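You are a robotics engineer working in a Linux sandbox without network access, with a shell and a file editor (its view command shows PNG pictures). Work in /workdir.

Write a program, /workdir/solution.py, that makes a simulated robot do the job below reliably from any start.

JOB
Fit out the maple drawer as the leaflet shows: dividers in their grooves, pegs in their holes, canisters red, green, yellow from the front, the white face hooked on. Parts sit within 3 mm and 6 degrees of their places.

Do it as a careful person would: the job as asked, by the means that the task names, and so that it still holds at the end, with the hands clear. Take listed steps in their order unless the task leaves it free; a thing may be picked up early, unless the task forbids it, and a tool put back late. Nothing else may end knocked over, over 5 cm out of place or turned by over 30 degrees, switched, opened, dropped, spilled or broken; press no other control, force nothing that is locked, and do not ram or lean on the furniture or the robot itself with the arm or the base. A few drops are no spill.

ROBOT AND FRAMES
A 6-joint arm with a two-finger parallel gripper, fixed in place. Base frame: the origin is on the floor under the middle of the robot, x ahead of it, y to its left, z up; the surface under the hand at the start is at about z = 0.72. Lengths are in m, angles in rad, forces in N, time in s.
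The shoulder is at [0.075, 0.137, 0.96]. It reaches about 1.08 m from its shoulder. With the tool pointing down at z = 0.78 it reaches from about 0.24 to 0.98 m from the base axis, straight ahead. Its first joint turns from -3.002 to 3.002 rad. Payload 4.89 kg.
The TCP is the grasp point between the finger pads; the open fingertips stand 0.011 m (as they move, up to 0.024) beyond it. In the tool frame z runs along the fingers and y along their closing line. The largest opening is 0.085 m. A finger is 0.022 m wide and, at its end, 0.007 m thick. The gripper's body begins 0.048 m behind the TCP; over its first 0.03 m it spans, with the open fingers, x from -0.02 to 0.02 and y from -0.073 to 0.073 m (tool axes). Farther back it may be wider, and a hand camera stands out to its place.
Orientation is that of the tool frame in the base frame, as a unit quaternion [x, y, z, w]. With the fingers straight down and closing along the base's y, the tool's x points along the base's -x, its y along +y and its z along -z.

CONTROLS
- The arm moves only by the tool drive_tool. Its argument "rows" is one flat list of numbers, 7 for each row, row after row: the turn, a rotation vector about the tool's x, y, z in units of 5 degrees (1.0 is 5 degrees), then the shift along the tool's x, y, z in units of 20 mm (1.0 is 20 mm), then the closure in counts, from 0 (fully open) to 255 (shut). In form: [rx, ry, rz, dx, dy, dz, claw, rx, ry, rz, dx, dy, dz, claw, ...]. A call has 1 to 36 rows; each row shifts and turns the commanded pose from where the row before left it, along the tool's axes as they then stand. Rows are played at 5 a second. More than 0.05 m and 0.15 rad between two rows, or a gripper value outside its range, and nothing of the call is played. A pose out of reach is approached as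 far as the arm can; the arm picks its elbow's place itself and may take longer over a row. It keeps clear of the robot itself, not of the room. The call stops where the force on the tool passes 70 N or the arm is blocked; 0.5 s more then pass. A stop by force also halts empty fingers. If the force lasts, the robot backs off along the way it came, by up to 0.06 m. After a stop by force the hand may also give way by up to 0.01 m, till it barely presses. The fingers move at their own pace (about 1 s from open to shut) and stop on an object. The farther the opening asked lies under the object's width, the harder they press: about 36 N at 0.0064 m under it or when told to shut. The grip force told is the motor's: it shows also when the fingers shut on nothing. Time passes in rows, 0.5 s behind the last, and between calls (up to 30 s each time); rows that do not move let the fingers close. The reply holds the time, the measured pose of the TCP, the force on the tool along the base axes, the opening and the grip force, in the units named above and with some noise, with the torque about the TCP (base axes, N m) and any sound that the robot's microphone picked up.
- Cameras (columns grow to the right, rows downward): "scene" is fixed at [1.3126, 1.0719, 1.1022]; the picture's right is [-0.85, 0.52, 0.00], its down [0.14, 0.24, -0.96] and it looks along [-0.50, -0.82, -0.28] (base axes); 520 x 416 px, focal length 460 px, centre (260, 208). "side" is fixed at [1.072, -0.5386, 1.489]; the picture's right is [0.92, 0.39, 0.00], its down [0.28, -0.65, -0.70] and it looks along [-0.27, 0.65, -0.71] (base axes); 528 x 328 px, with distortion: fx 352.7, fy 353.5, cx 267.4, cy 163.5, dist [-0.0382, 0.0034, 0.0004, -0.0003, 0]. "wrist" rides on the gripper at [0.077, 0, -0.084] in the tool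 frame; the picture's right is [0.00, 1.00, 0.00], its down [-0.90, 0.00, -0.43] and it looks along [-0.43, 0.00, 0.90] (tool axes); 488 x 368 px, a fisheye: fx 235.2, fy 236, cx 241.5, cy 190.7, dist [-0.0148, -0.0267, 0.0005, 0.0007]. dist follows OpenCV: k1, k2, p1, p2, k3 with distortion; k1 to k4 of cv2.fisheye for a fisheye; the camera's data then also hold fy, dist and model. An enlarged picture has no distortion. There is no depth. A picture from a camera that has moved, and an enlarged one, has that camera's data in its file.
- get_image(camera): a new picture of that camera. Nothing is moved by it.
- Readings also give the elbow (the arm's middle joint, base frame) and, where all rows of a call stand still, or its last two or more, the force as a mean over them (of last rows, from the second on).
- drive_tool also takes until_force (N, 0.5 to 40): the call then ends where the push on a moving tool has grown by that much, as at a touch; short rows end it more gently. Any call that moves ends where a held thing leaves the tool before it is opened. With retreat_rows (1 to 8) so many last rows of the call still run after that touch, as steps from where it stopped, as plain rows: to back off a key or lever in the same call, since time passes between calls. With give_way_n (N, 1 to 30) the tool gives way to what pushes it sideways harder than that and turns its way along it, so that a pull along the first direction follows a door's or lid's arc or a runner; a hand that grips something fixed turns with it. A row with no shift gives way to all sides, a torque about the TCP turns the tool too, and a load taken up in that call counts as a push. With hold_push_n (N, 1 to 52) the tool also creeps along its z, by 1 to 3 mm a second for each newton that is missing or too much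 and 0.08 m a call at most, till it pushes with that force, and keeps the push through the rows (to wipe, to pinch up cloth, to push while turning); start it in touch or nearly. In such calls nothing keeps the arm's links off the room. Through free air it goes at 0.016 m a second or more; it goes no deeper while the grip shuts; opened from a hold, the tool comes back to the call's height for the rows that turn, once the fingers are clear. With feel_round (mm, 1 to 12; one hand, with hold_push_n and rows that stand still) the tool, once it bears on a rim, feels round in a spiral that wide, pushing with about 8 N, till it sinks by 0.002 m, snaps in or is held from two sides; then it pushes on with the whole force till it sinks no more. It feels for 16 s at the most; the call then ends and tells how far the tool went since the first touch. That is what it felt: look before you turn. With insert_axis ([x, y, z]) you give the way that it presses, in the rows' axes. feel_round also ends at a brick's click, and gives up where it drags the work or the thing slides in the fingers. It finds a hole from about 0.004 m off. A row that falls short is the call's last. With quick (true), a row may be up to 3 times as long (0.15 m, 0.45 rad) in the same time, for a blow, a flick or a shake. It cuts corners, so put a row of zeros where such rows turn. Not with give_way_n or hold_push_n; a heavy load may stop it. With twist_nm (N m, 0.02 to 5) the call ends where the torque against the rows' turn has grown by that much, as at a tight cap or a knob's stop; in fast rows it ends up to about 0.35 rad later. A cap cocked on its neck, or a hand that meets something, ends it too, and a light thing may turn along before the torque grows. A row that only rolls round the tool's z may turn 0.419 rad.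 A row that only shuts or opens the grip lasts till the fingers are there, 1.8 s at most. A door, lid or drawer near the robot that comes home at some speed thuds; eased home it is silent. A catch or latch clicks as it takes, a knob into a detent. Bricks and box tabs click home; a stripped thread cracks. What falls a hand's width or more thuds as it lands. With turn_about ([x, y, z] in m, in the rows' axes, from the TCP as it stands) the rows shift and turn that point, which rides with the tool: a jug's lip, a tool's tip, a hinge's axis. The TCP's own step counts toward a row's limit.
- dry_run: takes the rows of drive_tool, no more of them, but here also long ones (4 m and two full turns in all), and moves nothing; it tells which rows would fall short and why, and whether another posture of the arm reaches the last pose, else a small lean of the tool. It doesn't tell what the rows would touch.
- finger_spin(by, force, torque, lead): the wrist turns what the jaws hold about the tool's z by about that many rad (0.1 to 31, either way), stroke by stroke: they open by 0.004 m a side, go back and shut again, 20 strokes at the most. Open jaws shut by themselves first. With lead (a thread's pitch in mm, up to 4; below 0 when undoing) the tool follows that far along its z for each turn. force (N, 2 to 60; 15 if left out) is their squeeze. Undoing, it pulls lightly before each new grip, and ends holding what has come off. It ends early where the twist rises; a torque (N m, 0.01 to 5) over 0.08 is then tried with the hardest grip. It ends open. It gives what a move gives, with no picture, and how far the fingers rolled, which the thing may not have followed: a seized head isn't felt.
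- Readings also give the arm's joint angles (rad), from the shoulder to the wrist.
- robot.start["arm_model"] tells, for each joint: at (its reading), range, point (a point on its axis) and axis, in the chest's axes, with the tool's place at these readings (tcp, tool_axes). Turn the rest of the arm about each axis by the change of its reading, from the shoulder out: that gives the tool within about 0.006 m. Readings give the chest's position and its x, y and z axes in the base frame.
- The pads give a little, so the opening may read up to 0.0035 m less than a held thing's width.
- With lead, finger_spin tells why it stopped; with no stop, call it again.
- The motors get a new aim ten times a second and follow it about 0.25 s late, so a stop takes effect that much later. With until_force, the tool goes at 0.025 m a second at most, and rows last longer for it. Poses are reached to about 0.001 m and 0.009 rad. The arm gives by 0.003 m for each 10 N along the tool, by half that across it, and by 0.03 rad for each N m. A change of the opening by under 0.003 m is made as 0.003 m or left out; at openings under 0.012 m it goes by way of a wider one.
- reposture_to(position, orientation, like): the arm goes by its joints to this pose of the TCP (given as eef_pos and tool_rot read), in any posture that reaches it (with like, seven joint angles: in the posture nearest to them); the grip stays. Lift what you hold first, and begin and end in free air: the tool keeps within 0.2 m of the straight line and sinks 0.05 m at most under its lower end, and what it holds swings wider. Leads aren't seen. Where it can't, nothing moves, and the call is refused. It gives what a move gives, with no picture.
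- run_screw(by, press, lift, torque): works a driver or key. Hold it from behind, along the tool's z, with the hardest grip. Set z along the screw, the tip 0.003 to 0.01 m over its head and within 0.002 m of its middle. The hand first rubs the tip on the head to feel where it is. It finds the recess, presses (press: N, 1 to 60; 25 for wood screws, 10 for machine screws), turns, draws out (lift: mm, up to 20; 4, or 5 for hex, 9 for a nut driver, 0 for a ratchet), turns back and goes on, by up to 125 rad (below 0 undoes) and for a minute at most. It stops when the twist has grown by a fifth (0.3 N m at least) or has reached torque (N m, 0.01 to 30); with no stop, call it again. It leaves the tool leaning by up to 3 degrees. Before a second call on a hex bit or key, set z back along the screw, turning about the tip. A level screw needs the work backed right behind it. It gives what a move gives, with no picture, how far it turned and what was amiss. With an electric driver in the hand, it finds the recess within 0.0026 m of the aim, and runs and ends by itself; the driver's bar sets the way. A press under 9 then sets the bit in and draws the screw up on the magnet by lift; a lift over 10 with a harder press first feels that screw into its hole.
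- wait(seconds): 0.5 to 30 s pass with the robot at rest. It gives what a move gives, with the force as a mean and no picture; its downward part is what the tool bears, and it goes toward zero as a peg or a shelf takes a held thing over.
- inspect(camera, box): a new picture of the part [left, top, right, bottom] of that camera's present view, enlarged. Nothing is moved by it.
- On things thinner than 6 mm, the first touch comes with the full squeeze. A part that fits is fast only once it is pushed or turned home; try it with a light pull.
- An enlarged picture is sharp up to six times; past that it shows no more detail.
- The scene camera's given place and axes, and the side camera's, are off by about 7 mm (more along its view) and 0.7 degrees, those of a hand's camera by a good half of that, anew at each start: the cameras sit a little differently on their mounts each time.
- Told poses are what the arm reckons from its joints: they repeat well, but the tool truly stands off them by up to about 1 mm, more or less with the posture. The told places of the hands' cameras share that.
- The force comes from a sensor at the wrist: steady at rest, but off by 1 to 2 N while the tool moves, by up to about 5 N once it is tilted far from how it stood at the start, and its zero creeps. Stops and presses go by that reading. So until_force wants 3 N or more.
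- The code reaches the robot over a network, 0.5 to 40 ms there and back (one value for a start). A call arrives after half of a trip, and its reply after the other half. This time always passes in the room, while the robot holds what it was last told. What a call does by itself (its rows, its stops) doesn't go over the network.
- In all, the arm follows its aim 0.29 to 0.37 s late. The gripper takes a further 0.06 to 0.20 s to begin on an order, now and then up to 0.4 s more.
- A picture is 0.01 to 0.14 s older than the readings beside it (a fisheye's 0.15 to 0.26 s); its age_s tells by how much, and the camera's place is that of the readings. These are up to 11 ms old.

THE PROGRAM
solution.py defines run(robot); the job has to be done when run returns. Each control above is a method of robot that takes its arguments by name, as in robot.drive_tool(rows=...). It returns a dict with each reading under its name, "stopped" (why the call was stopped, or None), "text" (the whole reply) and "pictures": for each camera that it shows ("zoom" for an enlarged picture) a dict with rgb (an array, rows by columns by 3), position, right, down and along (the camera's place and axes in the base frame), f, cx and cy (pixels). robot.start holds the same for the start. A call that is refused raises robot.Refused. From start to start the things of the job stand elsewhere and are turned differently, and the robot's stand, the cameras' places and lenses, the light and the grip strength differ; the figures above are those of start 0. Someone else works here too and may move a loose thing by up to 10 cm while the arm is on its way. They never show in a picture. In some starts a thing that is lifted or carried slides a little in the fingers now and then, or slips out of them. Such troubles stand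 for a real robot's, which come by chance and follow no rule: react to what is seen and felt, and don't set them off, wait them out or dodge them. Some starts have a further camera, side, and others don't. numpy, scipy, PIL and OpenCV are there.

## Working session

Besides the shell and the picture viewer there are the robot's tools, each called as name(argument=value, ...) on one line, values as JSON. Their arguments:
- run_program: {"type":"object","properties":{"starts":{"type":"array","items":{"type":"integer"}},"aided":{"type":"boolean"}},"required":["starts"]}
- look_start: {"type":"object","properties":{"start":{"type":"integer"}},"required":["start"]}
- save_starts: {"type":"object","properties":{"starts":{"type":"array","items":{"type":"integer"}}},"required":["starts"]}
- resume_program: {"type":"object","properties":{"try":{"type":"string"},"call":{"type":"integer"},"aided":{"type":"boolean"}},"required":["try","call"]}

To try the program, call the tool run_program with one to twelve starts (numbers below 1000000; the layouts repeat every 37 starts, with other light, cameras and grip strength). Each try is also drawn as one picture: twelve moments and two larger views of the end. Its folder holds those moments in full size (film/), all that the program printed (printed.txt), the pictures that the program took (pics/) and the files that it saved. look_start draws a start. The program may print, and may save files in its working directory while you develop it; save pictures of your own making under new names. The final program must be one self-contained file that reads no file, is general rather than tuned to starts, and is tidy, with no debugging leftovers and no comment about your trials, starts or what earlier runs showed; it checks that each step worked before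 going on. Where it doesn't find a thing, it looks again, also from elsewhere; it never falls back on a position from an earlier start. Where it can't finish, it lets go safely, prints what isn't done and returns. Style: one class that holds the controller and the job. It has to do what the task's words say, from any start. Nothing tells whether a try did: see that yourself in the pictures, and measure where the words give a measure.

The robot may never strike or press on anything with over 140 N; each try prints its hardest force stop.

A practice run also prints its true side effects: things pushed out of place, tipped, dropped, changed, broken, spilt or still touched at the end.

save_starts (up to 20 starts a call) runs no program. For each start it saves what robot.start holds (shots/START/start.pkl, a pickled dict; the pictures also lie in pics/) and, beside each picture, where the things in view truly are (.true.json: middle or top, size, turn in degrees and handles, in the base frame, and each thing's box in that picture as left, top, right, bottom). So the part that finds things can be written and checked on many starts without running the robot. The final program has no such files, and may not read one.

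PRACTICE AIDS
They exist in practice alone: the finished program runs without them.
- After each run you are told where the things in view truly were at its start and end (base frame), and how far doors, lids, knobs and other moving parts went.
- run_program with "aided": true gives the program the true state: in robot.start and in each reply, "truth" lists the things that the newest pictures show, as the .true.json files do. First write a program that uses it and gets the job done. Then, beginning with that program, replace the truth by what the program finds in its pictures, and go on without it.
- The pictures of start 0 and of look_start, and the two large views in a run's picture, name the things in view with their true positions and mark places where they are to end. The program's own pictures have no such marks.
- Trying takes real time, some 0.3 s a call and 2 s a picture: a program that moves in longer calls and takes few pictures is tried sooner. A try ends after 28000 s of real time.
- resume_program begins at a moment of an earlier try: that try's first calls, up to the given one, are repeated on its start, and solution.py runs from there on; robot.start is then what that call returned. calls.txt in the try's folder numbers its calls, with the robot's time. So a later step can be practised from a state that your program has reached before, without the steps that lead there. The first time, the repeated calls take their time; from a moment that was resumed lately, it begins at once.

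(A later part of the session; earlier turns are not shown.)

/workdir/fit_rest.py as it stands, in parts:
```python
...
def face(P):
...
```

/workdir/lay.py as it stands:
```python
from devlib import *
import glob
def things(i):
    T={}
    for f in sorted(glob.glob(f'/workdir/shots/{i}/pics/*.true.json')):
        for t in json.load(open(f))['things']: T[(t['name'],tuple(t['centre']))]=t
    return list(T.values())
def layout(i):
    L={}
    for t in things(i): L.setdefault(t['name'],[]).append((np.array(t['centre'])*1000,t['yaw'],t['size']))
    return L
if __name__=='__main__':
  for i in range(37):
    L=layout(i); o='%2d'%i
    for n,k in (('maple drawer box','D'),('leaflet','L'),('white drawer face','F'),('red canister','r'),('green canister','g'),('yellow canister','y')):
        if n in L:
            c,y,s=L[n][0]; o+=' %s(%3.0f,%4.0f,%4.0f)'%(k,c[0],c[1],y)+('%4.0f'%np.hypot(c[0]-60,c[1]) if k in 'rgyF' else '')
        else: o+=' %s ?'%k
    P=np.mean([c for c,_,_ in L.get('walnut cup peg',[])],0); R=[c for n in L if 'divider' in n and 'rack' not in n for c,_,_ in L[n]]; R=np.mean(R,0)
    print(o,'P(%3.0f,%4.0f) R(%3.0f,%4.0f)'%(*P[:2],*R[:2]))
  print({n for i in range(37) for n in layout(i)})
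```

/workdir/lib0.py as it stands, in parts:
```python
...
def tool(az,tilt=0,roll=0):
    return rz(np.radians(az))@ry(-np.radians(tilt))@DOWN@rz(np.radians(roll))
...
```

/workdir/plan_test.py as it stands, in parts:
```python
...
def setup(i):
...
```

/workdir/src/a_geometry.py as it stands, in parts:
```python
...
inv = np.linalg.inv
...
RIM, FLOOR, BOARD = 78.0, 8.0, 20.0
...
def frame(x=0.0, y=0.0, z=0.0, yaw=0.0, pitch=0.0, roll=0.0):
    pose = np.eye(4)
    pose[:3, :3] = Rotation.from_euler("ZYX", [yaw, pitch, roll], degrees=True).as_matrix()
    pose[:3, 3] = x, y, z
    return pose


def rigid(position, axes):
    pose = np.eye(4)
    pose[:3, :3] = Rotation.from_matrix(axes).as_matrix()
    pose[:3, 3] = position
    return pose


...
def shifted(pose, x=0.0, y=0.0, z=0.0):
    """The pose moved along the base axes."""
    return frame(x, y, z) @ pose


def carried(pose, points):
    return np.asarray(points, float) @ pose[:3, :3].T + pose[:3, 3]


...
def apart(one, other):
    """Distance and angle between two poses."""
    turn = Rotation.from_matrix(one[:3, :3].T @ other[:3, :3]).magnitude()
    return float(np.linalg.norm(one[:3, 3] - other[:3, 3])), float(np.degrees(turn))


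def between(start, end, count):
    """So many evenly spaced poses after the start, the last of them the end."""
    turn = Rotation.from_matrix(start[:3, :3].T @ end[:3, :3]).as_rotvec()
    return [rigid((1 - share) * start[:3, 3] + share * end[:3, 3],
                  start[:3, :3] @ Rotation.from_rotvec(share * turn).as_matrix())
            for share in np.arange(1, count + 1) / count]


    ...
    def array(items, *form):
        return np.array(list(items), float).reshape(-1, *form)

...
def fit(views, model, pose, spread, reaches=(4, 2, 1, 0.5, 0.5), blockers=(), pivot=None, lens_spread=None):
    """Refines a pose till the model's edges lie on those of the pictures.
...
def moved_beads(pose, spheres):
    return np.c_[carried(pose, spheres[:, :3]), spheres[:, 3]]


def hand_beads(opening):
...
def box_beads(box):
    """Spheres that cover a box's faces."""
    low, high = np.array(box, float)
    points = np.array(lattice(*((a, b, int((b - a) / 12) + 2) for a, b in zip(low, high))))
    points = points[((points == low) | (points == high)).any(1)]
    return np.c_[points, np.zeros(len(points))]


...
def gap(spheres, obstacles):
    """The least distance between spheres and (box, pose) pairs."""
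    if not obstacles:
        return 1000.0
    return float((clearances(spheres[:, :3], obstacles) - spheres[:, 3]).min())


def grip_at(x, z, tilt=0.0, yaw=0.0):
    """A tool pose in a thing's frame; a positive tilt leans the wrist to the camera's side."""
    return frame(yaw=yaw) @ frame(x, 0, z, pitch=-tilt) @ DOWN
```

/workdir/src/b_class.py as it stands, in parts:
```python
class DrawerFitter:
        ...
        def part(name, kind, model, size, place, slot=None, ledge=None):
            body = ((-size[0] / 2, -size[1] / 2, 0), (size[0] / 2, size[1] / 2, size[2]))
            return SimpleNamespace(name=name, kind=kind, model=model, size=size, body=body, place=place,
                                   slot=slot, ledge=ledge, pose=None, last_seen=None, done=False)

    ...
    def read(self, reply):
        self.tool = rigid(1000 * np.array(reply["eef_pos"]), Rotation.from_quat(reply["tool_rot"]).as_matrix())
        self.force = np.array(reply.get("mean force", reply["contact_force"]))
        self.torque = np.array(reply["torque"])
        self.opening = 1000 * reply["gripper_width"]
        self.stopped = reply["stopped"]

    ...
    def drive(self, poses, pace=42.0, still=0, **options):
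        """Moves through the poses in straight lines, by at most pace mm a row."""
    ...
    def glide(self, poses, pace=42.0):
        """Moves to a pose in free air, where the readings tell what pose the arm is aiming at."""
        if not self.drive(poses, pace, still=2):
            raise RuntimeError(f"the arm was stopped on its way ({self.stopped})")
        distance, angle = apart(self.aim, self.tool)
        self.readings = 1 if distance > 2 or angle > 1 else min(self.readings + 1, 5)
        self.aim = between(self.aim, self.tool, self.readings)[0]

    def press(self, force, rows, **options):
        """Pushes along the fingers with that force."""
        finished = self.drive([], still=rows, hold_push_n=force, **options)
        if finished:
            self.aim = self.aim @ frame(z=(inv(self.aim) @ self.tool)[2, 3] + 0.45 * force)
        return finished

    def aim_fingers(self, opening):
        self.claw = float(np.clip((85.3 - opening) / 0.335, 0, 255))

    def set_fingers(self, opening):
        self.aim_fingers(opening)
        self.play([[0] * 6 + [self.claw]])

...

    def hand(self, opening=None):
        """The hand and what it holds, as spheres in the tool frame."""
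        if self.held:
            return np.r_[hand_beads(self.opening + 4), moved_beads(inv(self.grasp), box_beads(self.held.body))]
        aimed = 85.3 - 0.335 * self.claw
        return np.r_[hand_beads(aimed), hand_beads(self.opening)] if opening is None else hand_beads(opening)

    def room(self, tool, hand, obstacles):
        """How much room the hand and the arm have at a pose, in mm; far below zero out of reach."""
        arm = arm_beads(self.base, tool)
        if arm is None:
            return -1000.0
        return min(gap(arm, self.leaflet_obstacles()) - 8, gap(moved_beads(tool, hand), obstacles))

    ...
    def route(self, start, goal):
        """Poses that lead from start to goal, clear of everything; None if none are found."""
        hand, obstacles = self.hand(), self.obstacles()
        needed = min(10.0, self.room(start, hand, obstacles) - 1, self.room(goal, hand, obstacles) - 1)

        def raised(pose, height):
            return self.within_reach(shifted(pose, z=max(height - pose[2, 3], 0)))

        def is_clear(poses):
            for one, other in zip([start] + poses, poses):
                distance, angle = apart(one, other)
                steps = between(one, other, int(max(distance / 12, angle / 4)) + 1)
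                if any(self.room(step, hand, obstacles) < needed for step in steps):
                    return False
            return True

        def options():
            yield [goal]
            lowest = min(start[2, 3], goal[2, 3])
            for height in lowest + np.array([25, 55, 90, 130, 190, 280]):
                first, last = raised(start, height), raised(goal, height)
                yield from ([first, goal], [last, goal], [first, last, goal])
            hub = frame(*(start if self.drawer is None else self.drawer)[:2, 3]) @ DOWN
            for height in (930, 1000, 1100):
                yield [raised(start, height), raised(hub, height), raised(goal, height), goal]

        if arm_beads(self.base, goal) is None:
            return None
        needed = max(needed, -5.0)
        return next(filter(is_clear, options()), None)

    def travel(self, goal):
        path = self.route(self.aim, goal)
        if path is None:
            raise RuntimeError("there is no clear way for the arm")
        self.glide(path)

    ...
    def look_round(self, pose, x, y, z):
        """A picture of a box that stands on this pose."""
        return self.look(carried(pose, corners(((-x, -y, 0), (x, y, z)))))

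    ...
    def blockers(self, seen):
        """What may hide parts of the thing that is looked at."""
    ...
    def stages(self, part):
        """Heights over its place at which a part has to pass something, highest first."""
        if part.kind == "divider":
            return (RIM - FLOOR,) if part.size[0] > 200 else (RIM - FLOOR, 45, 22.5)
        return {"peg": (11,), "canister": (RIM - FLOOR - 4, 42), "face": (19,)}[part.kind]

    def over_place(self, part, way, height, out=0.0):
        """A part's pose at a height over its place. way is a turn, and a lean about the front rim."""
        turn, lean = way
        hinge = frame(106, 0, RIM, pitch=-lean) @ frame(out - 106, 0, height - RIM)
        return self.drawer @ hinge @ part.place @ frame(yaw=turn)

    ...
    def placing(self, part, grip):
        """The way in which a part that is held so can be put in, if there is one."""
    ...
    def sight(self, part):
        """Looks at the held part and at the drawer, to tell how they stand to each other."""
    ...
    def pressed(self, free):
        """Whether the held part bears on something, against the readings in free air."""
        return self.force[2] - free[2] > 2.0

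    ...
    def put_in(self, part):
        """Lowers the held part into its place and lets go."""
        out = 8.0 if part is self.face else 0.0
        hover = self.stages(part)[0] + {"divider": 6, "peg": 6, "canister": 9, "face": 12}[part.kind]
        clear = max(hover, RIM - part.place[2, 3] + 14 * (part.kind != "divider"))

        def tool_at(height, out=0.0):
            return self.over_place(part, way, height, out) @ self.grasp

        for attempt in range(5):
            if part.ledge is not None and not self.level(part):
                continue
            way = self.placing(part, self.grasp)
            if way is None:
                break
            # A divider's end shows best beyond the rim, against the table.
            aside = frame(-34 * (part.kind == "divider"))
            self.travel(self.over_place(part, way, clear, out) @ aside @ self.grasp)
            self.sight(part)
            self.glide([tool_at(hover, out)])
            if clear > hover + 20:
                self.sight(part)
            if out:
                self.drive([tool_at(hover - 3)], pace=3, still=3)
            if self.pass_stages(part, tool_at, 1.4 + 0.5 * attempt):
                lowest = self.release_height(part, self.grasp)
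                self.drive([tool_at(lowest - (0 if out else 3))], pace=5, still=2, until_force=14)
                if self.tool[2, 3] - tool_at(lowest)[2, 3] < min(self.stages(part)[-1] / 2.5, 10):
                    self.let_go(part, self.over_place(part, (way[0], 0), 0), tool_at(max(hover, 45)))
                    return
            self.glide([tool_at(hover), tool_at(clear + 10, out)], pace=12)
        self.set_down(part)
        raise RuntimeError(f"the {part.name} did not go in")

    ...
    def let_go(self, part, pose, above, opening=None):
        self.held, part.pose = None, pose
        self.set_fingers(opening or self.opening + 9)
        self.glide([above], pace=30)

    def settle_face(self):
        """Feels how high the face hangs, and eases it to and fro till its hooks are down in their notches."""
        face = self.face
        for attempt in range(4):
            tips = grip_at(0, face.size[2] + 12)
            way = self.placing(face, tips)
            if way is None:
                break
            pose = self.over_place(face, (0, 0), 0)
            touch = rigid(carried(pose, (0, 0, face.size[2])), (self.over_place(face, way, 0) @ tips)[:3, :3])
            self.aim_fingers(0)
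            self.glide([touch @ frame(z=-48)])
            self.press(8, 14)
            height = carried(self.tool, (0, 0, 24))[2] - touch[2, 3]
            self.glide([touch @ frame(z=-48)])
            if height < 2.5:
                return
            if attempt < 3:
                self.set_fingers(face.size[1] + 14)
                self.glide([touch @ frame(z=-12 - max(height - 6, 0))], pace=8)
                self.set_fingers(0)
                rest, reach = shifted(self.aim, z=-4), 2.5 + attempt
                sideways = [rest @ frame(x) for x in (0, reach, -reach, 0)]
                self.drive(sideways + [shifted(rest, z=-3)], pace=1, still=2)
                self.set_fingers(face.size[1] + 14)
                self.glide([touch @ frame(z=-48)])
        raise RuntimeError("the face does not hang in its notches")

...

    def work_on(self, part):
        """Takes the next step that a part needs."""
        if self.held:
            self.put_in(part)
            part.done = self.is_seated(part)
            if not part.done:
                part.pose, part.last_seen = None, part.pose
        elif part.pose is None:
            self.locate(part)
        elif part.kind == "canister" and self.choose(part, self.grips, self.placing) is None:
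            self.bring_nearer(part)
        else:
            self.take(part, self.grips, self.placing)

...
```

```bash
cd /workdir && cat src/z_dev.py build.py st.py ov.py lg.sh t7.py t11.py; cat plan_test.py; cat devlib.py; ls runs | tail -30
```

```text
# ======== development hooks ========
import pickle, time, traceback
LOG = []; STATES = {}; RESUME = None
def _show(P):
    e = Rotation.from_matrix(P[:3, :3]).as_euler('ZYX', degrees=True); return '(%.2f %.2f %.2f|%.2f %.2f %.2f)' % (*P[:3, 3], *e)
def _slim(v):
    return {k: x for k, x in vars(v).items() if k != 'image'}
_fit = fit
def fit(views, model, pose, spread, **k):
    r = _fit(views, model, pose, spread, **k)
    LOG.append(dict(kind='fit', views=[_slim(v) for v in views], model=vars(model), pose=pose, spread=spread, k=k, out=r.pose, quality=r.quality))
    if VERBOSE: print('    fit', model.colour, [v.n for v in views], 'q%.2f' % r.quality, _show(r.pose), 'd', _show(inv(pose) @ r.pose))
    return r
_scan = scan
def scan(view, model, around, reach, turns, count=3):
    r = _scan(view, model, around, reach, turns, count)
    LOG.append(dict(kind='scan', views=[_slim(view)], model=vars(model), pose=around, reach=reach, turns=turns, out=r[0][1], all=r))
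    if VERBOSE: print('    scan', model.colour, view.n, [round(s, 2) for s, _ in r], _show(r[0][1]))
    return r
VERBOSE = True
class Spy:
    def __init__(s, robot): s.robot, s.start, s.Refused, s.n, s.t, s.truth = robot, robot.start, robot.Refused, 0, robot.start['time'], robot.start.get('truth')
    def __getattr__(s, name):
        def call(**k):
            r = getattr(s.robot, name)(**k); s.n += 1; s.t = r.get('time', s.t)
            if r.get('truth'): s.truth = r['truth']
            if name == 'inspect': s.pic = r['pictures']['zoom']
            elif 'eef_pos' in r:
                print('  #%d t%.1f %s%s' % (s.n, s.t, name if name != 'drive_tool' else '%dr' % (len(k['rows']) // 7), ''.join(' %s=%s' % i for i in k.items() if i[0] != 'rows')), np.round(np.array(r['eef_pos']) * 1000, 1), 'F', r.get('mean force', r['contact_force']), 'T', r['torque'], 'w%.1f' % (1000 * r['gripper_width']), (r['stopped'] or '')[:70], *[l for l in r['text'].split('\n') if 'sound' in l or 'heard' in l or 'felt' in l])
            return r
        return call
def _wrap(name):
    f = getattr(DrawerFitter, name)
    def g(self, *a, **k):
        if name == 'fit_part' or name == 'locate' and a[0].last_seen is not None:
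            STATES[self.robot.n] = pickle.dumps({k: v for k, v in vars(self).items() if k != 'robot'}); print('STATE', self.robot.n)
        print('>', name, *[x.name for x in a if hasattr(x, 'name')], 't%.0f' % self.robot.t); r = f(self, *a, **k)
        if name in ('sight', 'level'): print('  grasp', _show(self.grasp @ DOWN), 'drawer', _show(self.drawer), r, 'held', _show(self.pose_of(self.held)))
        if name == 'sight' and self.robot.truth:
            t = min(self.robot.truth, key=lambda t: np.linalg.norm(1000 * np.array(t['centre']) - self.tool[:3, 3])); print('  TRUTH', t['name'], t['centre'], t['yaw'], t['tilt'], t['foot_top_z'])
        if name == 'survey': print('  drawer', _show(self.drawer), 'lens', _show(self.lens), 'leaflet', _show(self.leaflet), 'mount', _show(self.mount))
        if name in ('shows_in_place', 'check_place'): print('  =', r, 'q%.2f' % LOG[-1]['quality'], _show(inv(LOG[-1]['pose']) @ LOG[-1]['out']))
        if name == 'search_leaflet': print('  leaflet', _show(self.leaflet), [(t['centre'], t['yaw']) for t in self.robot.truth or [] if t['name'] == 'leaflet'])
        if name == 'take' and r: print('  grasp', _show(self.grasp @ DOWN))
        return r
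    setattr(DrawerFitter, name, g)
for _n in ('survey', 'locate', 'take', 'put_in', 'sight', 'wiggle', 'level', 'fit_part', 'is_seated', 'let_go', 'bring_nearer', 'move_leaflet', 'recover', 'set_down', 'settle_face', 'grip_deeper', 'search_drawer', 'search_leaflet', 'shows_in_place', 'check_place'):
    if hasattr(DrawerFitter, _n): _wrap(_n)
_look = DrawerFitter.look
PICS = {}
def _look2(self, *a, **k):
    v = _look(self, *a, **k); v.n = self.robot.n; PICS[v.n] = cv2.imencode('.png', self.robot.pic['rgb'])[1]; return v
DrawerFitter.look = _look2
def run(robot):
    import sys; out = sys.stdout; sys.stdout = open('dev.txt', 'w', buffering=1)
    spy = Spy(robot); t = time.time()
    if RESUME:
        job = DrawerFitter.__new__(DrawerFitter); vars(job).update(pickle.loads(__import__('zlib').decompress(__import__('base64').b64decode(RESUME[1])))); job.robot = spy; spy.n = RESUME[0]; DrawerFitter.survey = lambda s: None
    else:
        job = DrawerFitter(spy); job.fisheye = {**job.fisheye, 'rgb': np.zeros_like(job.fisheye['rgb'][:, :, :1])}
    try:
        PLAN(job)
    except Exception:
        traceback.print_exc(file=__import__('sys').stdout); print('TRUTH', spy.truth)
    pickle.dump((LOG, PICS), open('log.pkl', 'wb')); pickle.dump(STATES, open('states.pkl', 'wb'))
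    sys.stdout.close(); sys.stdout = out; print(*[l[:110] for l in open('dev.txt') if l[0] not in ' >S' and not l.startswith('TRUTH')][-6:], sep='')
    print('END t%.0f real %.0f done' % (spy.t, time.time() - t), ''.join('x' if p.done else '-' for p in job.parts))
import sys,pickle,zlib,base64
"""build.py [dev|planX.py] [RUN CALL]"""
src=open('/workdir/src/a_geometry.py').read()+open('/workdir/src/b_class.py').read()
if len(sys.argv)>1:
    src+=open('/workdir/src/z_dev.py').read()+('\ndef PLAN(job): job.run()\n' if sys.argv[1]=='dev' else '\n'+open(sys.argv[1]).read())
if len(sys.argv)>2:
    st=pickle.load(open(f'/workdir/runs/{sys.argv[2]}/states.pkl','rb'))[int(sys.argv[3])]
    src+='\nRESUME = (%s, %r)\n'%(sys.argv[3],base64.b64encode(zlib.compress(st)))
open('/workdir/solution.py','w').write(src); compile(src,'solution.py','exec')
from devlib import *
exec(open('/workdir/src/b_class.py').read())
def state(run,call=None):
    S=pickle.load(open(f'/workdir/runs/{run}/states.pkl','rb')); 
    j=DrawerFitter.__new__(DrawerFitter); vars(j).update(pickle.loads(S[call or max(S)])); return j
"""ov.py RUN n1 n2 ... : draws the last fit of each model on these pictures"""
from devlib import *
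def loadrun(run):
    LOG,PICS=pickle.load(open(f'/workdir/runs/{run}/log.pkl','rb'))
    def view(d): return SimpleNamespace(image=cv2.GaussianBlur(cv2.imdecode(PICS[d['n']],1).astype(np.float32),(0,0),.6),**d)
    return LOG,PICS,view
if __name__=='__main__':
    LOG,PICS,view=loadrun(sys.argv[1]); ims=[]; ns=[int(a) for a in sys.argv[2:]] or list(PICS); k=1.3 if len(ns)<7 else .9 if len(ns)<17 else .6
    for n in ns:
        last={}
        for e in LOG:
            for d in e['views']:
                if d['n']==n: last[e['model']['colour'],len(e['model']['marks'])]=(d,e)
        im=cv2.resize(cv2.imdecode(PICS[n],1)[:,:,::-1].copy(),None,fx=k,fy=k,interpolation=cv2.INTER_CUBIC if k>1 else cv2.INTER_AREA)
        for d,e in last.values(): im=draw(view(d),[(SimpleNamespace(**e['model']),e['out'],e.get('k',{}).get('blockers',()))],k,im)
        cv2.putText(im,str(n),(3,16),0,.6,(0,255,255),2); ims.append(im)
    mont(ims,'/workdir/view/a.png',min(len(ns),3 if len(ns)<7 else 4 if len(ns)<17 else 6))
#!/bin/bash
# lg.sh RUN [from] [to] : compact log
cat $(ls runs/$1/dev.txt runs/$1/printed.txt 2>/dev/null | head -1) | grep -v '^    \(fit\|scan\)' | sed -e 's/stopped in row \([0-9]*\): the force on the tool changed.*/STOP row \1/' -e 's/  */ /g' | cut -c1-190 | sed -n "${2:-1},${3:-1000}p"
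import re,glob,os,sys
for d in sorted(glob.glob('runs/01[89]*')+glob.glob('runs/0[2-9]*')):
    if len(sys.argv)>1 and d[5:8]<sys.argv[1]: continue
    f=d+'/dev.txt' if os.path.exists(d+'/dev.txt') else d+'/printed.txt'
    L=open(f).read().split('\n'); out=[]; name=None; g0=None
    for i,l in enumerate(L):
        m=re.match(r'> take (.*) t',l)
        if m: name=m.group(1)
        m=re.match(r'  grasp \(([-\d.]+) ([-\d.]+) ([-\d.]+)\|[-\d.]+ ([-\d.]+) [-\d.]+\)(.*)',l)
        if m:
            g=[float(x) for x in m.groups()[:4]]
            if m.group(5) and g0 and (abs(g[2]-g0[2])>2.2 or abs(g[3]-g0[3])>2 or abs(g[0]-g0[0])>2): out.append('%s dx%.0f dz%.0f dp%.0f'%(name,g[0]-g0[0],g[2]-g0[2],g[3]-g0[3]))
            g0=g
        if 'left the tool' in l: out.append('DROP %s %s'%(name,re.search(r'\d+r \[.*?\]',l).group(0)+re.search(r' in row \d+',l).group(0)))
    print(d[5:],' | '.join(out))
from st import *
from ov import loadrun
def render(view,obstacles):
    h,w=view.image.shape[:2]
    rays=np.dstack([(np.dstack(np.meshgrid(np.arange(w),np.arange(h)))-view.centre)/view.focal,np.ones((h,w))]).astype(np.float32)
    depth=np.full((h,w),5000.,np.float32); ids=np.full((h,w),-1)
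    for k,(box,pose) in enumerate(obstacles):
        loc=inv(pose)@view.camera; r=rays@loc[:3,:3].T.astype(np.float32)+1e-9
        a,b=(np.array(box[0])-loc[:3,3]).astype(np.float32)/r,(np.array(box[1])-loc[:3,3]).astype(np.float32)/r
        en=np.minimum(a,b); e=en.max(-1); l=np.maximum(a,b).min(-1); hit=(e<l)&(e>0)&(e<depth)
        depth[hit]=e[hit]; ids[hit]=(3*k+en.argmax(-1))[hit]
    return depth,ids
ims=[]
for run in ('020_start2','020_start9','020_start14','020_start15','020_start17','020_start19','020_start20','020_start21'):
    LOG,PICS,view=loadrun(run); S=sorted(pickle.load(open(f'runs/{run}/states.pkl','rb')))
    call=S[9]; j=state(run,call)
    vs=[e['views'][0] for e in LOG if e['model']['colour']=='maple' and e['views'][0]['n']<call]
    v=view(vs[-2]); rgb=v.image
    r,g,b=np.moveaxis(rgb+4,-1,0)
    hue=(r-g)/np.maximum(r-b,6); warm=(r-g)/(r+g); lg=np.log(r/g)-0.5*np.log(g/b)
    def cm(x,lo,hi): return cv2.resize(cv2.applyColorMap((255*ramp(x,lo,hi)).astype(np.uint8),cv2.COLORMAP_JET),(240,240))
    ims.append(np.vstack([cv2.resize(rgb.astype(np.uint8)[:,:,::-1],(240,240)),cm(hue,.2,.8),cm(warm,0,.35),cm(lg,-.3,.3)]))
cv2.imwrite('view/a.png',np.hstack(ims))
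"""offline: are there grips and routes in each layout?"""
from devlib import *
import lay
exec(open('/workdir/src/b_class.py').read())
DR=pickle.load(open('drawers.pkl','rb'))
class R: pass
def setup(i):
    r=R(); r.start=pickle.load(open(f'shots/{i}/start.pkl','rb')); j=DrawerFitter(r); L=lay.layout(i)
    j.drawer=DR[i]
    if 'leaflet' in L: c,y,_=L['leaflet'][0]; j.leaflet=frame(c[0],c[1],TABLE,y-90)
    else:
        from lay import things
        best=[]
        for cam in ('side','scene'):
            if cam in r.start['pictures']:
                v=mkview(r.start['pictures'][cam]); v.tool=frame(z=5000); best.append(scan(v,j.leaflet_model,j.drawer@frame(-325,0),120,12,count=1)[0])
        j.leaflet=max(best,key=lambda b:b[0])[1]
    j.leaflet_home=j.leaflet; j.ground=[carried(j.leaflet,(-60,0,0)),j.drawer[:3,3]]
    for p in j.canisters: c,y,_=L[p.name][0]; j.note(p,frame(c[0],c[1],TABLE,y-90))
    c,y,_=L['white drawer face'][0]; j.note(j.face,frame(c[0],c[1],TABLE+6,y+180))
    P=np.mean([c for c,_,_ in L.get('walnut cup peg',[])],0); j.holders['peg']=j.BLOCK_BOX,frame(P[0],P[1],TABLE,L['peg block'][0][1]-90 if 'peg block' in L else 10)
    Rk=np.mean([c for n in L if 'divider' in n for c,_,_ in L[n]],0); j.holders['divider']=j.RACK_BOX,frame(Rk[0],Rk[1],TABLE,L['long plain divider'][0][1])
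    j.ground+= [q for k in ('peg','divider') for q in carried(j.holders[k][1],corners(j.holders[k][0]))]
    for p in j.dividers+j.pegs: p.done=True; p.pose=j.drawer@p.place
    return j
def gd(g):
    tilt=np.degrees(np.arccos(-g[2,2])); return 't%.0f'%tilt+('up' if g[2,0]>.05 else '')+' a%.0f x%.0f'%((heading(g@DOWN)+45)%90-45,np.hypot(*g[:2,3]))
if __name__=='__main__':
  for i in [int(a) for a in sys.argv[1:]] or range(37):
    t=time.process_time(); j=setup(i); o='%2d'%i
    try:
        for p in j.canisters:
            ch=j.choose(p,j.grips,j.placing)
            if ch is None:
                ch=j.choose(p,j.pinches,j.free_spot)
                if ch is None:
                    goal=j.leaflet_aside(p); g=j.leaflet_grip(j.leaflet_path(goal)); o+=' LEAF(%.0f %.0f y%.0f)'%(*(goal-j.leaflet)[:2,3],g[1,3]); j.leaflet=goal
                    ch=j.choose(p,j.pinches,j.free_spot)
                o+=' pinch '+gd(ch[0])+' g%.0f'%gap(arm_beads(j.base,p.pose@ch[0]),j.leaflet_obstacles()); j.aim=j.tool=frame(720,450,1000)@DOWN; j.opening=85; j.claw=0; len(j.route(j.aim,j.hover_over(p,ch[0])))
                j.held,j.grasp=p,frame(yaw=45-(heading(ch[0]@DOWN)+45)%90)@ch[0]; j.tool=j.aim=j.within_reach(shifted(p.pose@ch[0],z=20)); j.opening=52
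                spot,rt=next((s,r) for s in islice(j.bare_spots(p,j.pose_of(p),j.grasp),0,60,3) if (r:=j.route(j.aim,shifted(s@j.grasp,z=20)))); o+=' ->%.0f,%.0f(%d)'%(*(spot-p.pose)[:2,3],len(rt)); p.pose=spot; j.held=None
                ch=j.choose(p,j.grips,j.placing)
            o+=' %s:'%p.name[0]+gd(ch[0])[:5]+'|'
            j.held,j.grasp=p,ch[0]; j.aim=j.within_reach(shifted(p.pose@ch[0],z=20)); j.opening=52; way=j.placing(p,ch[0]); len(j.route(j.aim,j.over_place(p,way,84)@ch[0]))
            j.held=None; p.done=True; p.pose=j.drawer@p.place
        ch=j.choose(j.face,j.grips,j.placing); o+=' face '+gd(ch[0])[:3]+' lean %s %s'%(j.placing(j.face,ch[0])[1],j.placing(j.face,grip_at(0,102))[1])
        j.held,j.grasp,j.opening=j.face,ch[0],18; len(j.route(j.drawer@j.face.ledge@ch[0]@frame(z=-13),j.over_place(j.face,j.placing(j.face,ch[0]),89.5,8)@ch[0]))
    except Exception as e: o+=' FAIL '+repr(e)
    print(o,'%.0fs'%(time.process_time()-t),flush=True)
import pickle,json,time,sys,cv2,numpy as np
exec(open('/workdir/src/a_geometry.py').read())
from mont import mont
np.set_printoptions(precision=2,suppress=True,linewidth=160)
MOUNT=rigid((77,0,-84),np.array([[0,1,0],[-.902,0,-.431],[-.431,0,.902]]).T)
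def mkview(p,lens=np.eye(4),opening=85,mount=MOUNT):
    told=rigid(np.array(p['position'])*1000,np.column_stack([p['right'],p['down'],p['along']]))
    return SimpleNamespace(image=cv2.GaussianBlur(p['rgb'].astype(np.float32),(0,0),.6),focal=p['f'],centre=np.array([p['cx'],p['cy']])-.5,camera=told@lens,tool=told@inv(mount),opening=opening)
def show(P): 
    e=Rotation.from_matrix(P[:3,:3]).as_euler('ZYX',degrees=True); return '(%.2f %.2f %.2f | %.2f %.2f %.2f)'%(*P[:3,3],*e)
def draw(view,items,k=1.5,im=None):
    """items: (model,pose,blockers)"""
    if im is None: im=cv2.resize(np.clip(view.image,0,255).astype(np.uint8)[:,:,::-1].copy(),None,fx=k,fy=k,interpolation=cv2.INTER_CUBIC)
    for model,pose,bl in items:
        h=match(view,model,pose,.5,bl) if len(model.cloud)+len(model.borders) else None
        if h is None:
            for a,b in pixels(view,carried(inv(view.camera)@pose,model.marks)): cv2.line(im,tuple(int(z) for z in (a+.5)*k),tuple(int(z) for z in (b+.5)*k),(0,255,255),1,cv2.LINE_AA)
            continue
        for a,b,c,s in zip(h.places,h.offsets,h.trust,h.scale): cv2.circle(im,tuple(int(round(z*8)) for z in (a+.5)*k-.5),9,(255,0,0) if c<.3 else (0,220,0) if abs(b)<max(1,.3*s) else (0,0,255),-1,cv2.LINE_AA,3)
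    return im
015_start18
016_start18
017_start18
018_start0
018_start11
018_start34
019_start1
019_start10
019_start12
019_start13
019_start2
019_start3
019_start4
019_start5
019_start6
019_start7
019_start8
019_start9
020_start1
020_start10
020_start13
020_start14
020_start15
020_start16
020_start17
020_start19
020_start2
020_start20
020_start21
020_start9
```

```bash
cd /workdir && cp -r src src_v3 && python3 - <<'EOF'
p='src/b_class.py'; s=open(p).read()
def rep(a,b):
    global s
    assert s.count(a)==1,(s.count(a),a); s=s.replace(a,b)
rep('''    def hand(self, opening=None):
        """The hand and what it holds, as spheres in the tool frame."""
        if self.held:
            return np.r_[hand_beads(self.opening + 4), moved_beads(inv(self.grasp), box_beads(self.held.body))]
        aimed = 85.3 - 0.335 * self.claw
        return np.r_[hand_beads(aimed), hand_beads(self.opening)] if opening is None else hand_beads(opening)
''','''    def load(self):
        return moved_beads(inv(self.grasp), box_beads(self.held.body))

    def hand(self):
        """The hand and what it holds, as spheres in the tool frame."""
        if self.held:
            return np.r_[hand_beads(self.opening + 4), self.load()]
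        return np.r_[hand_beads(85.3 - 0.335 * self.claw), hand_beads(self.opening)]
''')
rep('''        """Poses that lead from start to goal, clear of everything; None if none are found."""
        hand, obstacles''','''        """Poses that lead from start to goal, clear of everything; None if none are found.

        Where it can, it leaves room for the held thing to sag in the fingers.
        """
        hand, obstacles''')
rep('''        def is_clear(poses):
            for one, other in zip([start] + poses, poses):
                distance, angle = apart(one, other)
                steps = between(one, other, int(max(distance / 12, angle / 4)) + 1)
                if any(self.room(step, hand, obstacles) < needed for step in steps):
                    return False
            return True
''','''        def is_clear(poses, sag):
            for one, other in zip([start] + poses, poses):
                distance, angle = apart(one, other)
                for step in between(one, other, int(max(distance / 12, angle / 4)) + 1):
                    under_way = sag and min(np.hypot(*(step - end)[:2, 3]) for end in (start, goal)) > 15
                    if under_way and gap(moved_beads(shifted(step, z=-sag), load), obstacles) < 0:
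                        return False
                    if self.room(step, hand, obstacles) < needed:
                        return False
            return True
''')
rep("np.array([25, 55, 90, 130, 190, 280])","np.array([25, 45, 65, 90, 115, 145, 190, 280])")
rep('''        needed = max(needed, -5.0)
        return next(filter(is_clear, options()), None)
''','''        needed, sags = max(needed, -5.0), [0]
        if self.held:
            load = self.load()
            sags.insert(0, 22 + 2.2 * abs(self.grasp[0, 3]) * (self.held.kind == "divider"))
        return next((poses for sag in sags for poses in options() if is_clear(poses, sag)), None)
''')
rep('''        """Lowers the held part into its place and lets go."""''','''        """Lowers the held part into its place and lets go. Tells whether it went as deep as it should."""''')
rep('''        clear = max(hover, RIM - part.place[2, 3] + 14 * (part.kind != "divider"))
''','''        clear = max(hover, RIM - part.place[2, 3] + 14)
''')
rep('''            aside = frame(-34 * (part.kind == "divider"))
            self.travel(self.over_place(part, way, clear, out) @ aside @ self.grasp)
            self.sight(part)
            self.glide([tool_at(hover, out)])
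''','''            aside, free = frame(-34 * (part.kind == "divider")), self.force
            self.travel(self.over_place(part, way, clear, out) @ aside @ self.grasp)
            if part.ledge is not None and self.pressed(free):
                self.glide([shifted(self.aim, z=20)])
                continue
            self.sight(part)
            self.glide([tool_at(clear, out), tool_at(hover, out)])
''')
rep('''                if self.tool[2, 3] - tool_at(lowest)[2, 3] < min(self.stages(part)[-1] / 2.5, 10):
                    self.let_go(part, self.over_place(part, (way[0], 0), 0), tool_at(max(hover, 45)))
                    return
''','''                short = self.tool[2, 3] - tool_at(lowest)[2, 3]
                if short < min(self.stages(part)[-1] / 2.5, 10):
                    self.let_go(part, self.over_place(part, (way[0], 0), 0), tool_at(max(hover, 45)))
                    return abs(short) < 2
''')
a=s.index('    def settle_face(self):'); b=s.index('    def work_on(self, part):')
s=s[:a]+'''    def feel_height(self, part):
        """Presses on a part with the shut fingers. Tells how far it stands above its place."""
        top = (-22 if part in self.dividers[3:] else 0, 0, part.size[2])
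        tips = grip_at(top[0], top[2] + 12)
        way = self.placing(part, tips)
        if way is None:
            raise RuntimeError(f"the {part.name} can't be felt")
        touch = rigid(carried(self.drawer @ part.place, top), (self.over_place(part, way, 0) @ tips)[:3, :3])
        self.aim_fingers(0)
        self.travel(touch @ frame(z=-48))
        self.press(8, 14)
        height = carried(self.tool, (0, 0, 24))[2] - touch[2, 3]
        self.glide([touch @ frame(z=-48)])
        return height

    def settle_face(self):
        """Eases the face to and fro till its hooks are down in their notches. Tells whether they are."""
        for reach in (2.5, 3.5, 4.5, None):
            height, above = self.feel_height(self.face), self.aim
            if height < 2.5 or reach is None:
                return abs(height) < 2.5
            self.set_fingers(self.face.size[1] + 14)
            self.glide([above @ frame(z=36 - max(height - 6, 0))], pace=8)
            self.set_fingers(0)
            rest = shifted(self.aim, z=-4)
            self.drive([rest @ frame(x) for x in (0, reach, -reach, 0)] + [shifted(rest, z=-3)], pace=1, still=2)
            self.set_fingers(self.face.size[1] + 14)
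            self.glide([above])

    # ------------------------------------------------------------- the job

    def shows_in_place(self, part):
        """Whether a picture from here shows the part where it was put."""
        view = self.look_round(part.pose, part.size[0] / 2 + 12, part.size[1] / 2 + 12, part.size[2])
        spread = (1.5, 1.5, 0.3, 0.05, 0.05, 0 if part.kind == "peg" else 1.5)
        found = fit([view], part.model, part.pose, spread, reaches=(3, 1.5, 0.7, 0.5), blockers=self.blockers(part))
        distance, angle = apart(found.pose, part.pose)
        return found.quality > 0.4 and distance < 3 and angle < 5

    def is_seated(self, part, went_deep):
        """Checks a part that was just put in: by sight, and by touch where that leaves a doubt."""
        if part is self.face:
            return self.settle_face()
        if self.shows_in_place(part) and (went_deep or part.kind == "canister"):
            return True
        return part.kind != "canister" and abs(self.feel_height(part)) < 2

'''+s[b:]
rep('''            self.put_in(part)
            part.done = self.is_seated(part)
''','''            part.done = self.is_seated(part, self.put_in(part))
''')
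open(p,'w').write(s)
EOF
grep -h "shows_in_place" -B6 runs/020_start{2,16,17}/dev.txt | grep -A3 "let_go" | head -5; for r in 2 16 17 20; do ./lg.sh 020_start$r | grep -B1 "^> let_go" | grep until_force | awk '{print $6,$7,$8,$9,$10,$11,$12,$13}' | head -0; done; ./lg.sh 020_start2 | awk '/fit_part back short/,/fit_part peg 2/'
```

```text
> let_go long notched divider t52
  #36 t53.9 1r [864.7 -12.9 767. ] F [-0.18, -0.17, 0.67] T [0.04, 0.03, 0.0] w17.2 
  #37 t55.5 5r [864.7 -12.8 842.7] F [-0.21, 0.02, 0.53] T [-0.02, 0.05, -0.02] w17.2 
> is_seated long notched divider t56
--
> fit_part back short divider t111
> take back short divider t111
 #79 t114.0 12r [ 900.2 -250.9 812.1] F [0.1, -0.49, 0.67] T [0.03, 0.03, 0.0] w20.0 
> check_place back short divider t114
 = 1.1068618957062326 q0.89 (0.24 -0.01 -0.23|0.03 0.03 0.01)
 #81 t115.2 2r [ 900.9 -249.6 795.3] F [-0.1, -0.3, 0.7] T [0.04, -0.01, 0.01] w20.0 
 #82 t117.2 7r until_force=5 [ 899.9 -250.1 764.5] F [0.3, -0.5, 0.8] T [0.07, 0.07, 0.0] w20.0 
 #83 t118.4 1r [ 901.1 -249.4 764.3] F [0.41, -0.72, 1.0] T [0.04, 0.06, 0.01] w8.0 
 #84 t119.8 4r [ 900.6 -249.3 799.5] F [0.03, -0.36, 0.03] T [0.09, 0.03, -0.01] w8.0 
 grasp (-22.91 0.60 40.45|0.00 0.00 0.00)
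> put_in back short divider t120
> level back short divider t120
 #85 t123.5 15r [758.2 -28.7 861.6] F [-0.12, -0.23, 0.18] T [0.08, -0.01, 0.0] w8.0 
 #87 t124.3 1r [758.4 -28.6 855.2] F [-0.2, -0.6, 0.1] T [0.07, -0.02, 0.01] w8.0 
 #88 t127.7 14r hold_push_n=13 [758.5 -28.9 836.6] F [-1.86, 0.01, 8.96] T [0.07, 0.08, 0.04] w8.0 
 #89 t128.9 3r [758.4 -29. 850.7] F [-0.36, -0.3, 0.39] T [0.07, -0.02, -0.02] w8.0 
 grasp (-22.91 0.60 40.10|0.00 -0.08 0.00) drawer (865.19 78.90 719.08|-0.15 -0.04 -0.00) True held (759.06 -6.09 810.60|90.00 -0.00 -0.08)
 #90 t130.3 4r [829.6 -71.1 843.4] F [0.57, -0.32, -0.07] T [0.0, 0.01, -0.01] w8.0 
> sight back short divider t130
 grasp (-22.13 0.58 40.10|-0.00 -0.08 -0.00) drawer (865.48 79.35 719.08|-0.15 -0.04 -0.00) None held (829.88 -50.04 803.51|89.95 0.00 -0.13)
 TRUTH short notched divider [0.83, -0.05, 0.827] 180.0 0 [0.805, 0.85]
 #93 t131.7 3r [830.5 -34.7 843.4] F [0.2, -0.14, 0.18] T [0.08, 0.0, -0.01] w8.0 
 #94 t133.3 5r [830.4 -34.4 834.2] F [0.25, 0.7, 0.68] T [0.1, 0.01, 0.01] w8.0 
 #95 t135.3 7r [831.2 -34.3 809.7] F [-0.31, 2.8, 1.45] T [0.05, 0.01, 0.0] w8.0 
 #96 t137.3 7r [830.8 -34.6 787.8] F [-0.14, 4.42, 2.05] T [0.01, -0.02, 0.02] w8.0 
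 #97 t139.3 7r until_force=14 [830.9 -34.7 766.6] F [0.37, 2.69, 4.96] T [0.17, 0.05, 0.01] w8.0 
> let_go back short divider t139
 #98 t140.9 1r [830.9 -34.6 766.7] F [0.06, -0.19, 0.64] T [0.06, 0.02, 0.0] w16.8 
 #99 t142.5 5r [830.4 -34.7 843. ] F [-0.18, 0.15, 0.69] T [0.0, 0.0, -0.02] w16.8 
> is_seated back short divider t142
> shows_in_place back short divider t142
 = True q0.58 (0.00 -0.19 0.02|0.04 -0.00 0.00)
STATE 100
> fit_part front short divider t142
> take front short divider t142
 #101 t145.8 13r [ 907.9 -290.2 812.6] F [-0.04, -0.12, 0.63] T [-0.02, 0.0, 0.0] w20.0 
> check_place front short divider t146
 = 0.9028588146597537 q0.95 (0.05 -0.02 -0.08|0.03 -0.01 -0.00)
 #103 t147.0 2r [ 907.9 -289.6 795.9] F [0.1, -0.5, 0.8] T [0.05, 0.02, 0.02] w20.0 
 #104 t149.0 7r until_force=5 [ 908. -289.5 765.7] F [0.2, -0.2, 0.8] T [0.01, 0.04, 0.0] w20.0 
 #105 t150.2 1r [ 908. -289.6 765.6] F [0.04, -0.23, 0.59] T [0.03, 0.04, 0.0] w8.0 
 #106 t151.6 4r [ 907.7 -289.5 800.1] F [-0.1, -0.26, 0.08] T [0.1, 0.0, 0.0] w8.0 
 grasp (-22.49 0.60 41.48|0.00 0.00 0.00)
> put_in front short divider t152
> level front short divider t152
 #107 t155.3 15r [758.8 -27.4 863. ] F [0.1, 0.01, -0.25] T [0.07, 0.07, 0.01] w8.0 
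 #109 t156.2 1r [759.2 -27.6 856.1] F [0.0, -0.1, 0.1] T [-0.01, 0.0, 0.01] w8.0 
 #110 t159.6 14r hold_push_n=13 [759.2 -28.3 837.5] F [-2.14, 0.3, 9.38] T [0.05, 0.07, 0.04] w8.0 
 #111 t160.8 3r [759.2 -28.3 851.9] F [-0.32, -0.09, 0.01] T [0.0, -0.05, -0.01] w8.0 
 grasp (-22.49 0.60 41.00|0.00 0.08 0.00) drawer (865.53 78.91 719.08|-0.13 -0.04 -0.00) True held (759.99 -5.93 810.84|89.68 0.16 -0.08)
 #112 t162.6 6r [898.3 -70.4 844.8] F [0.94, -0.14, 0.25] T [-0.06, 0.08, 0.0] w8.0 
> sight front short divider t163
 grasp (-23.41 0.60 41.01|-0.00 0.08 -0.00) drawer (865.43 79.23 719.08|-0.07 -0.04 -0.00) None held (898.63 -48.18 803.82|89.72 -0.01 -0.10)
 TRUTH short notched divider [0.899, -0.048, 0.828] 180.0 0 [0.805, 0.85]
 #115 t163.9 3r [898.7 -36.4 844.6] F [0.46, -0.13, -0.11] T [0.02, 0.06, 0.0] w8.0 
 #116 t165.5 5r [898.9 -36.4 836.4] F [0.61, 0.73, 1.47] T [-0.01, 0.06, 0.02] w8.0 
 #117 t167.5 7r [899.2 -35.9 810.1] F [0.22, 2.58, 0.76] T [0.03, 0.05, 0.01] w8.0 
 #118 t169.5 7r [899.2 -35.7 787.6] F [0.28, 2.88, 0.87] T [-0.02, 0.07, 0.02] w8.0 
 #119 t171.5 7r until_force=14 [898.8 -35.8 767.5] F [-0.47, 4.41, 4.64] T [-0.01, 0.06, 0.03] w8.0 
> let_go front short divider t172
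 #120 t173.0 1r [898.8 -35.8 767.4] F [0.29, 0.41, 0.28] T [-0.03, 0.03, 0.02] w16.8 
 #121 t174.6 5r [898.8 -37. 844.3] F [0.03, -0.31, 0.43] T [0.07, 0.08, -0.01] w16.8 
> is_seated front short divider t175
> shows_in_place front short divider t175
 = True q0.55 (0.00 0.10 0.05|-0.13 -0.00 -0.00)
STATE 122
> fit_part peg 1 t175
> take peg 1 t175
 #123 t178.0 14r [ 722.3 -224.8 834. ] F [0.07, 0.15, 0.26] T [-0.08, 0.03, -0.01] w32.0 
> check_place peg 1 t178
 = 1.8879664440446298 q0.98 (-1.70 -0.78 0.12|-1.37 0.05 0.00)
 #125 t179.1 2r [ 720.7 -225. 818.4] F [0.3, 0.3, 0.1] T [-0.06, 0.04, 0.01] w32.0 
 #126 t181.1 7r until_force=5 [ 720.8 -224.7 787.6] F [0.5, -0.2, 0.0] T [0.02, 0.09, 0.02] w32.0 
 #127 t182.5 1r [ 720.8 -224.7 787.7] F [0.5, -0.38, 0.31] T [0.05, 0.09, 0.02] w15.6 
 #128 t183.9 4r [ 720.8 -224.7 823. ] F [0.23, -0.09, 0.27] T [0.01, 0.06, 0.0] w15.6 
 grasp (0.43 0.60 63.29|-0.00 0.00 0.00)
> put_in peg 1 t184
 #129 t187.6 15r [927.9 148.8 873.7] F [0.23, 0.09, 0.35] T [0.06, 0.05, -0.01] w15.6 
> sight peg 1 t188
 grasp (-0.65 0.71 63.92|0.00 -0.46 -0.04) drawer (864.65 79.68 719.08|-0.29 -0.04 -0.00) None held (927.51 148.16 809.72|-0.30 0.51 -0.02)
 TRUTH walnut cup peg [0.928, 0.149, 0.845] 77.0 0 [0.811, 0.878]
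 #132 t189.1 4r [926.6 149.2 808.8] F [0.69, -0.27, -0.06] T [0.02, 0.07, 0.01] w15.6 
> sight peg 1 t189
 grasp (-0.71 0.73 63.96|0.00 -0.44 -0.01) drawer (865.03 79.07 719.08|0.00 -0.04 -0.00) None held (927.17 148.42 744.59|-0.28 -0.04 -0.17)
 TRUTH walnut cup peg [0.927, 0.149, 0.78] 77.0 0 [0.746, 0.813]
 #135 t190.8 5r [926.8 148.9 800.1] F [0.14, -0.61, 0.53] T [0.1, 0.03, 0.0] w15.6 
 #136 t192.5 5r until_force=14 [926.8 149. 791.8] F [-0.84, -0.48, 5.98] T [0.07, 0.2, 0.0] w15.6 
> let_go peg 1 t192
 #137 t193.9 1r [926.8 149. 791.8] F [0.47, -0.37, 0.65] T [0.08, 0.08, 0.0] w24.4 
 #138 t195.3 4r [926.6 148.8 837.2] F [0.1, -0.27, 0.2] T [-0.02, 0.06, -0.02] w24.4 
> is_seated peg 1 t195
> shows_in_place peg 1 t195
 = True q0.71 (0.11 0.06 -0.12|-0.00 0.10 -0.03)
STATE 139
> fit_part peg 2 t195
```

```bash
cd /workdir && cat > t12.py <<'EOF'
from plan_test import *
for i in range(37):
    j=setup(i); o=''
    for p in j.dividers+j.pegs+[j.face]:
        top=(-22 if p in j.dividers[3:] else 0,0,p.size[2])
        o+='x' if j.placing(p,grip_at(top[0],top[2]+12)) is not None else '-'
    print(i,o,end=' | ')
EOF
python3 t12.py; python3 build.py dev
```

```text
0 xx-xxxxxxxxx | 1 xx-xxxxxxxxx | 2 xx-xxxxxxxxx | 3 xx-xxxxxxxxx | 4 xx-xxxxxxxxx | 5 xx-xxxxxxxxx | 6 xx-xxxxxxxxx | 7 xx-xxxxxxxxx | 8 xx-xxxxxxxxx | 9 xx-xxxxxxxxx | 10 xx-xxxxxxxxx | 11 xx-xxx-xxxxx | 12 xx-xxxxxxxxx | 13 xx-xxxxxxxxx | 14 xx-xxxxxxxxx | 15 xx-xxxxxxxxx | 16 xx-xxxxxxxxx | 17 xx-xxxxxxxxx | 18 xx-xxxxxxxxx | 19 xx-xxxxxxxxx | 20 xx-xxxxxxxxx | 21 xx-xxxxxxxxx | 22 xx-xxxxxxxxx | 23 xx-xxxxxxxxx | 24 xx-xxxxxxxxx | 25 xx-xxxxxxxxx | 26 xx-xxxxxxxxx | 27 xx-xxxxxxxxx | 28 xx-xxxxxxxxx | 29 xx-xxxxxxxxx | 30 xx-xxxxxxxxx | 31 xx-xxxxxxxxx | 32 xx-xxxxxxxxx | 33 xx-xxxxxxxxx | 34 xx-xxx-xxxxx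 | 35 xx-xxxxxxxxx | 36 xx-xxx-xxxxx | 
```

```bash
cd /workdir && sed -i 's/tips = grip_at(top\[0\], top\[2\] + 12)/tips = grip_at(top[0], top[2] - 3)/' src/b_class.py && sed -i 's/top\[2\]+12/top[2]-3/' t12.py && python3 t12.py | tr '|' '\n' | grep -v 'xx-xxxxxxxxx'; python3 build.py dev
```

```text
 
```

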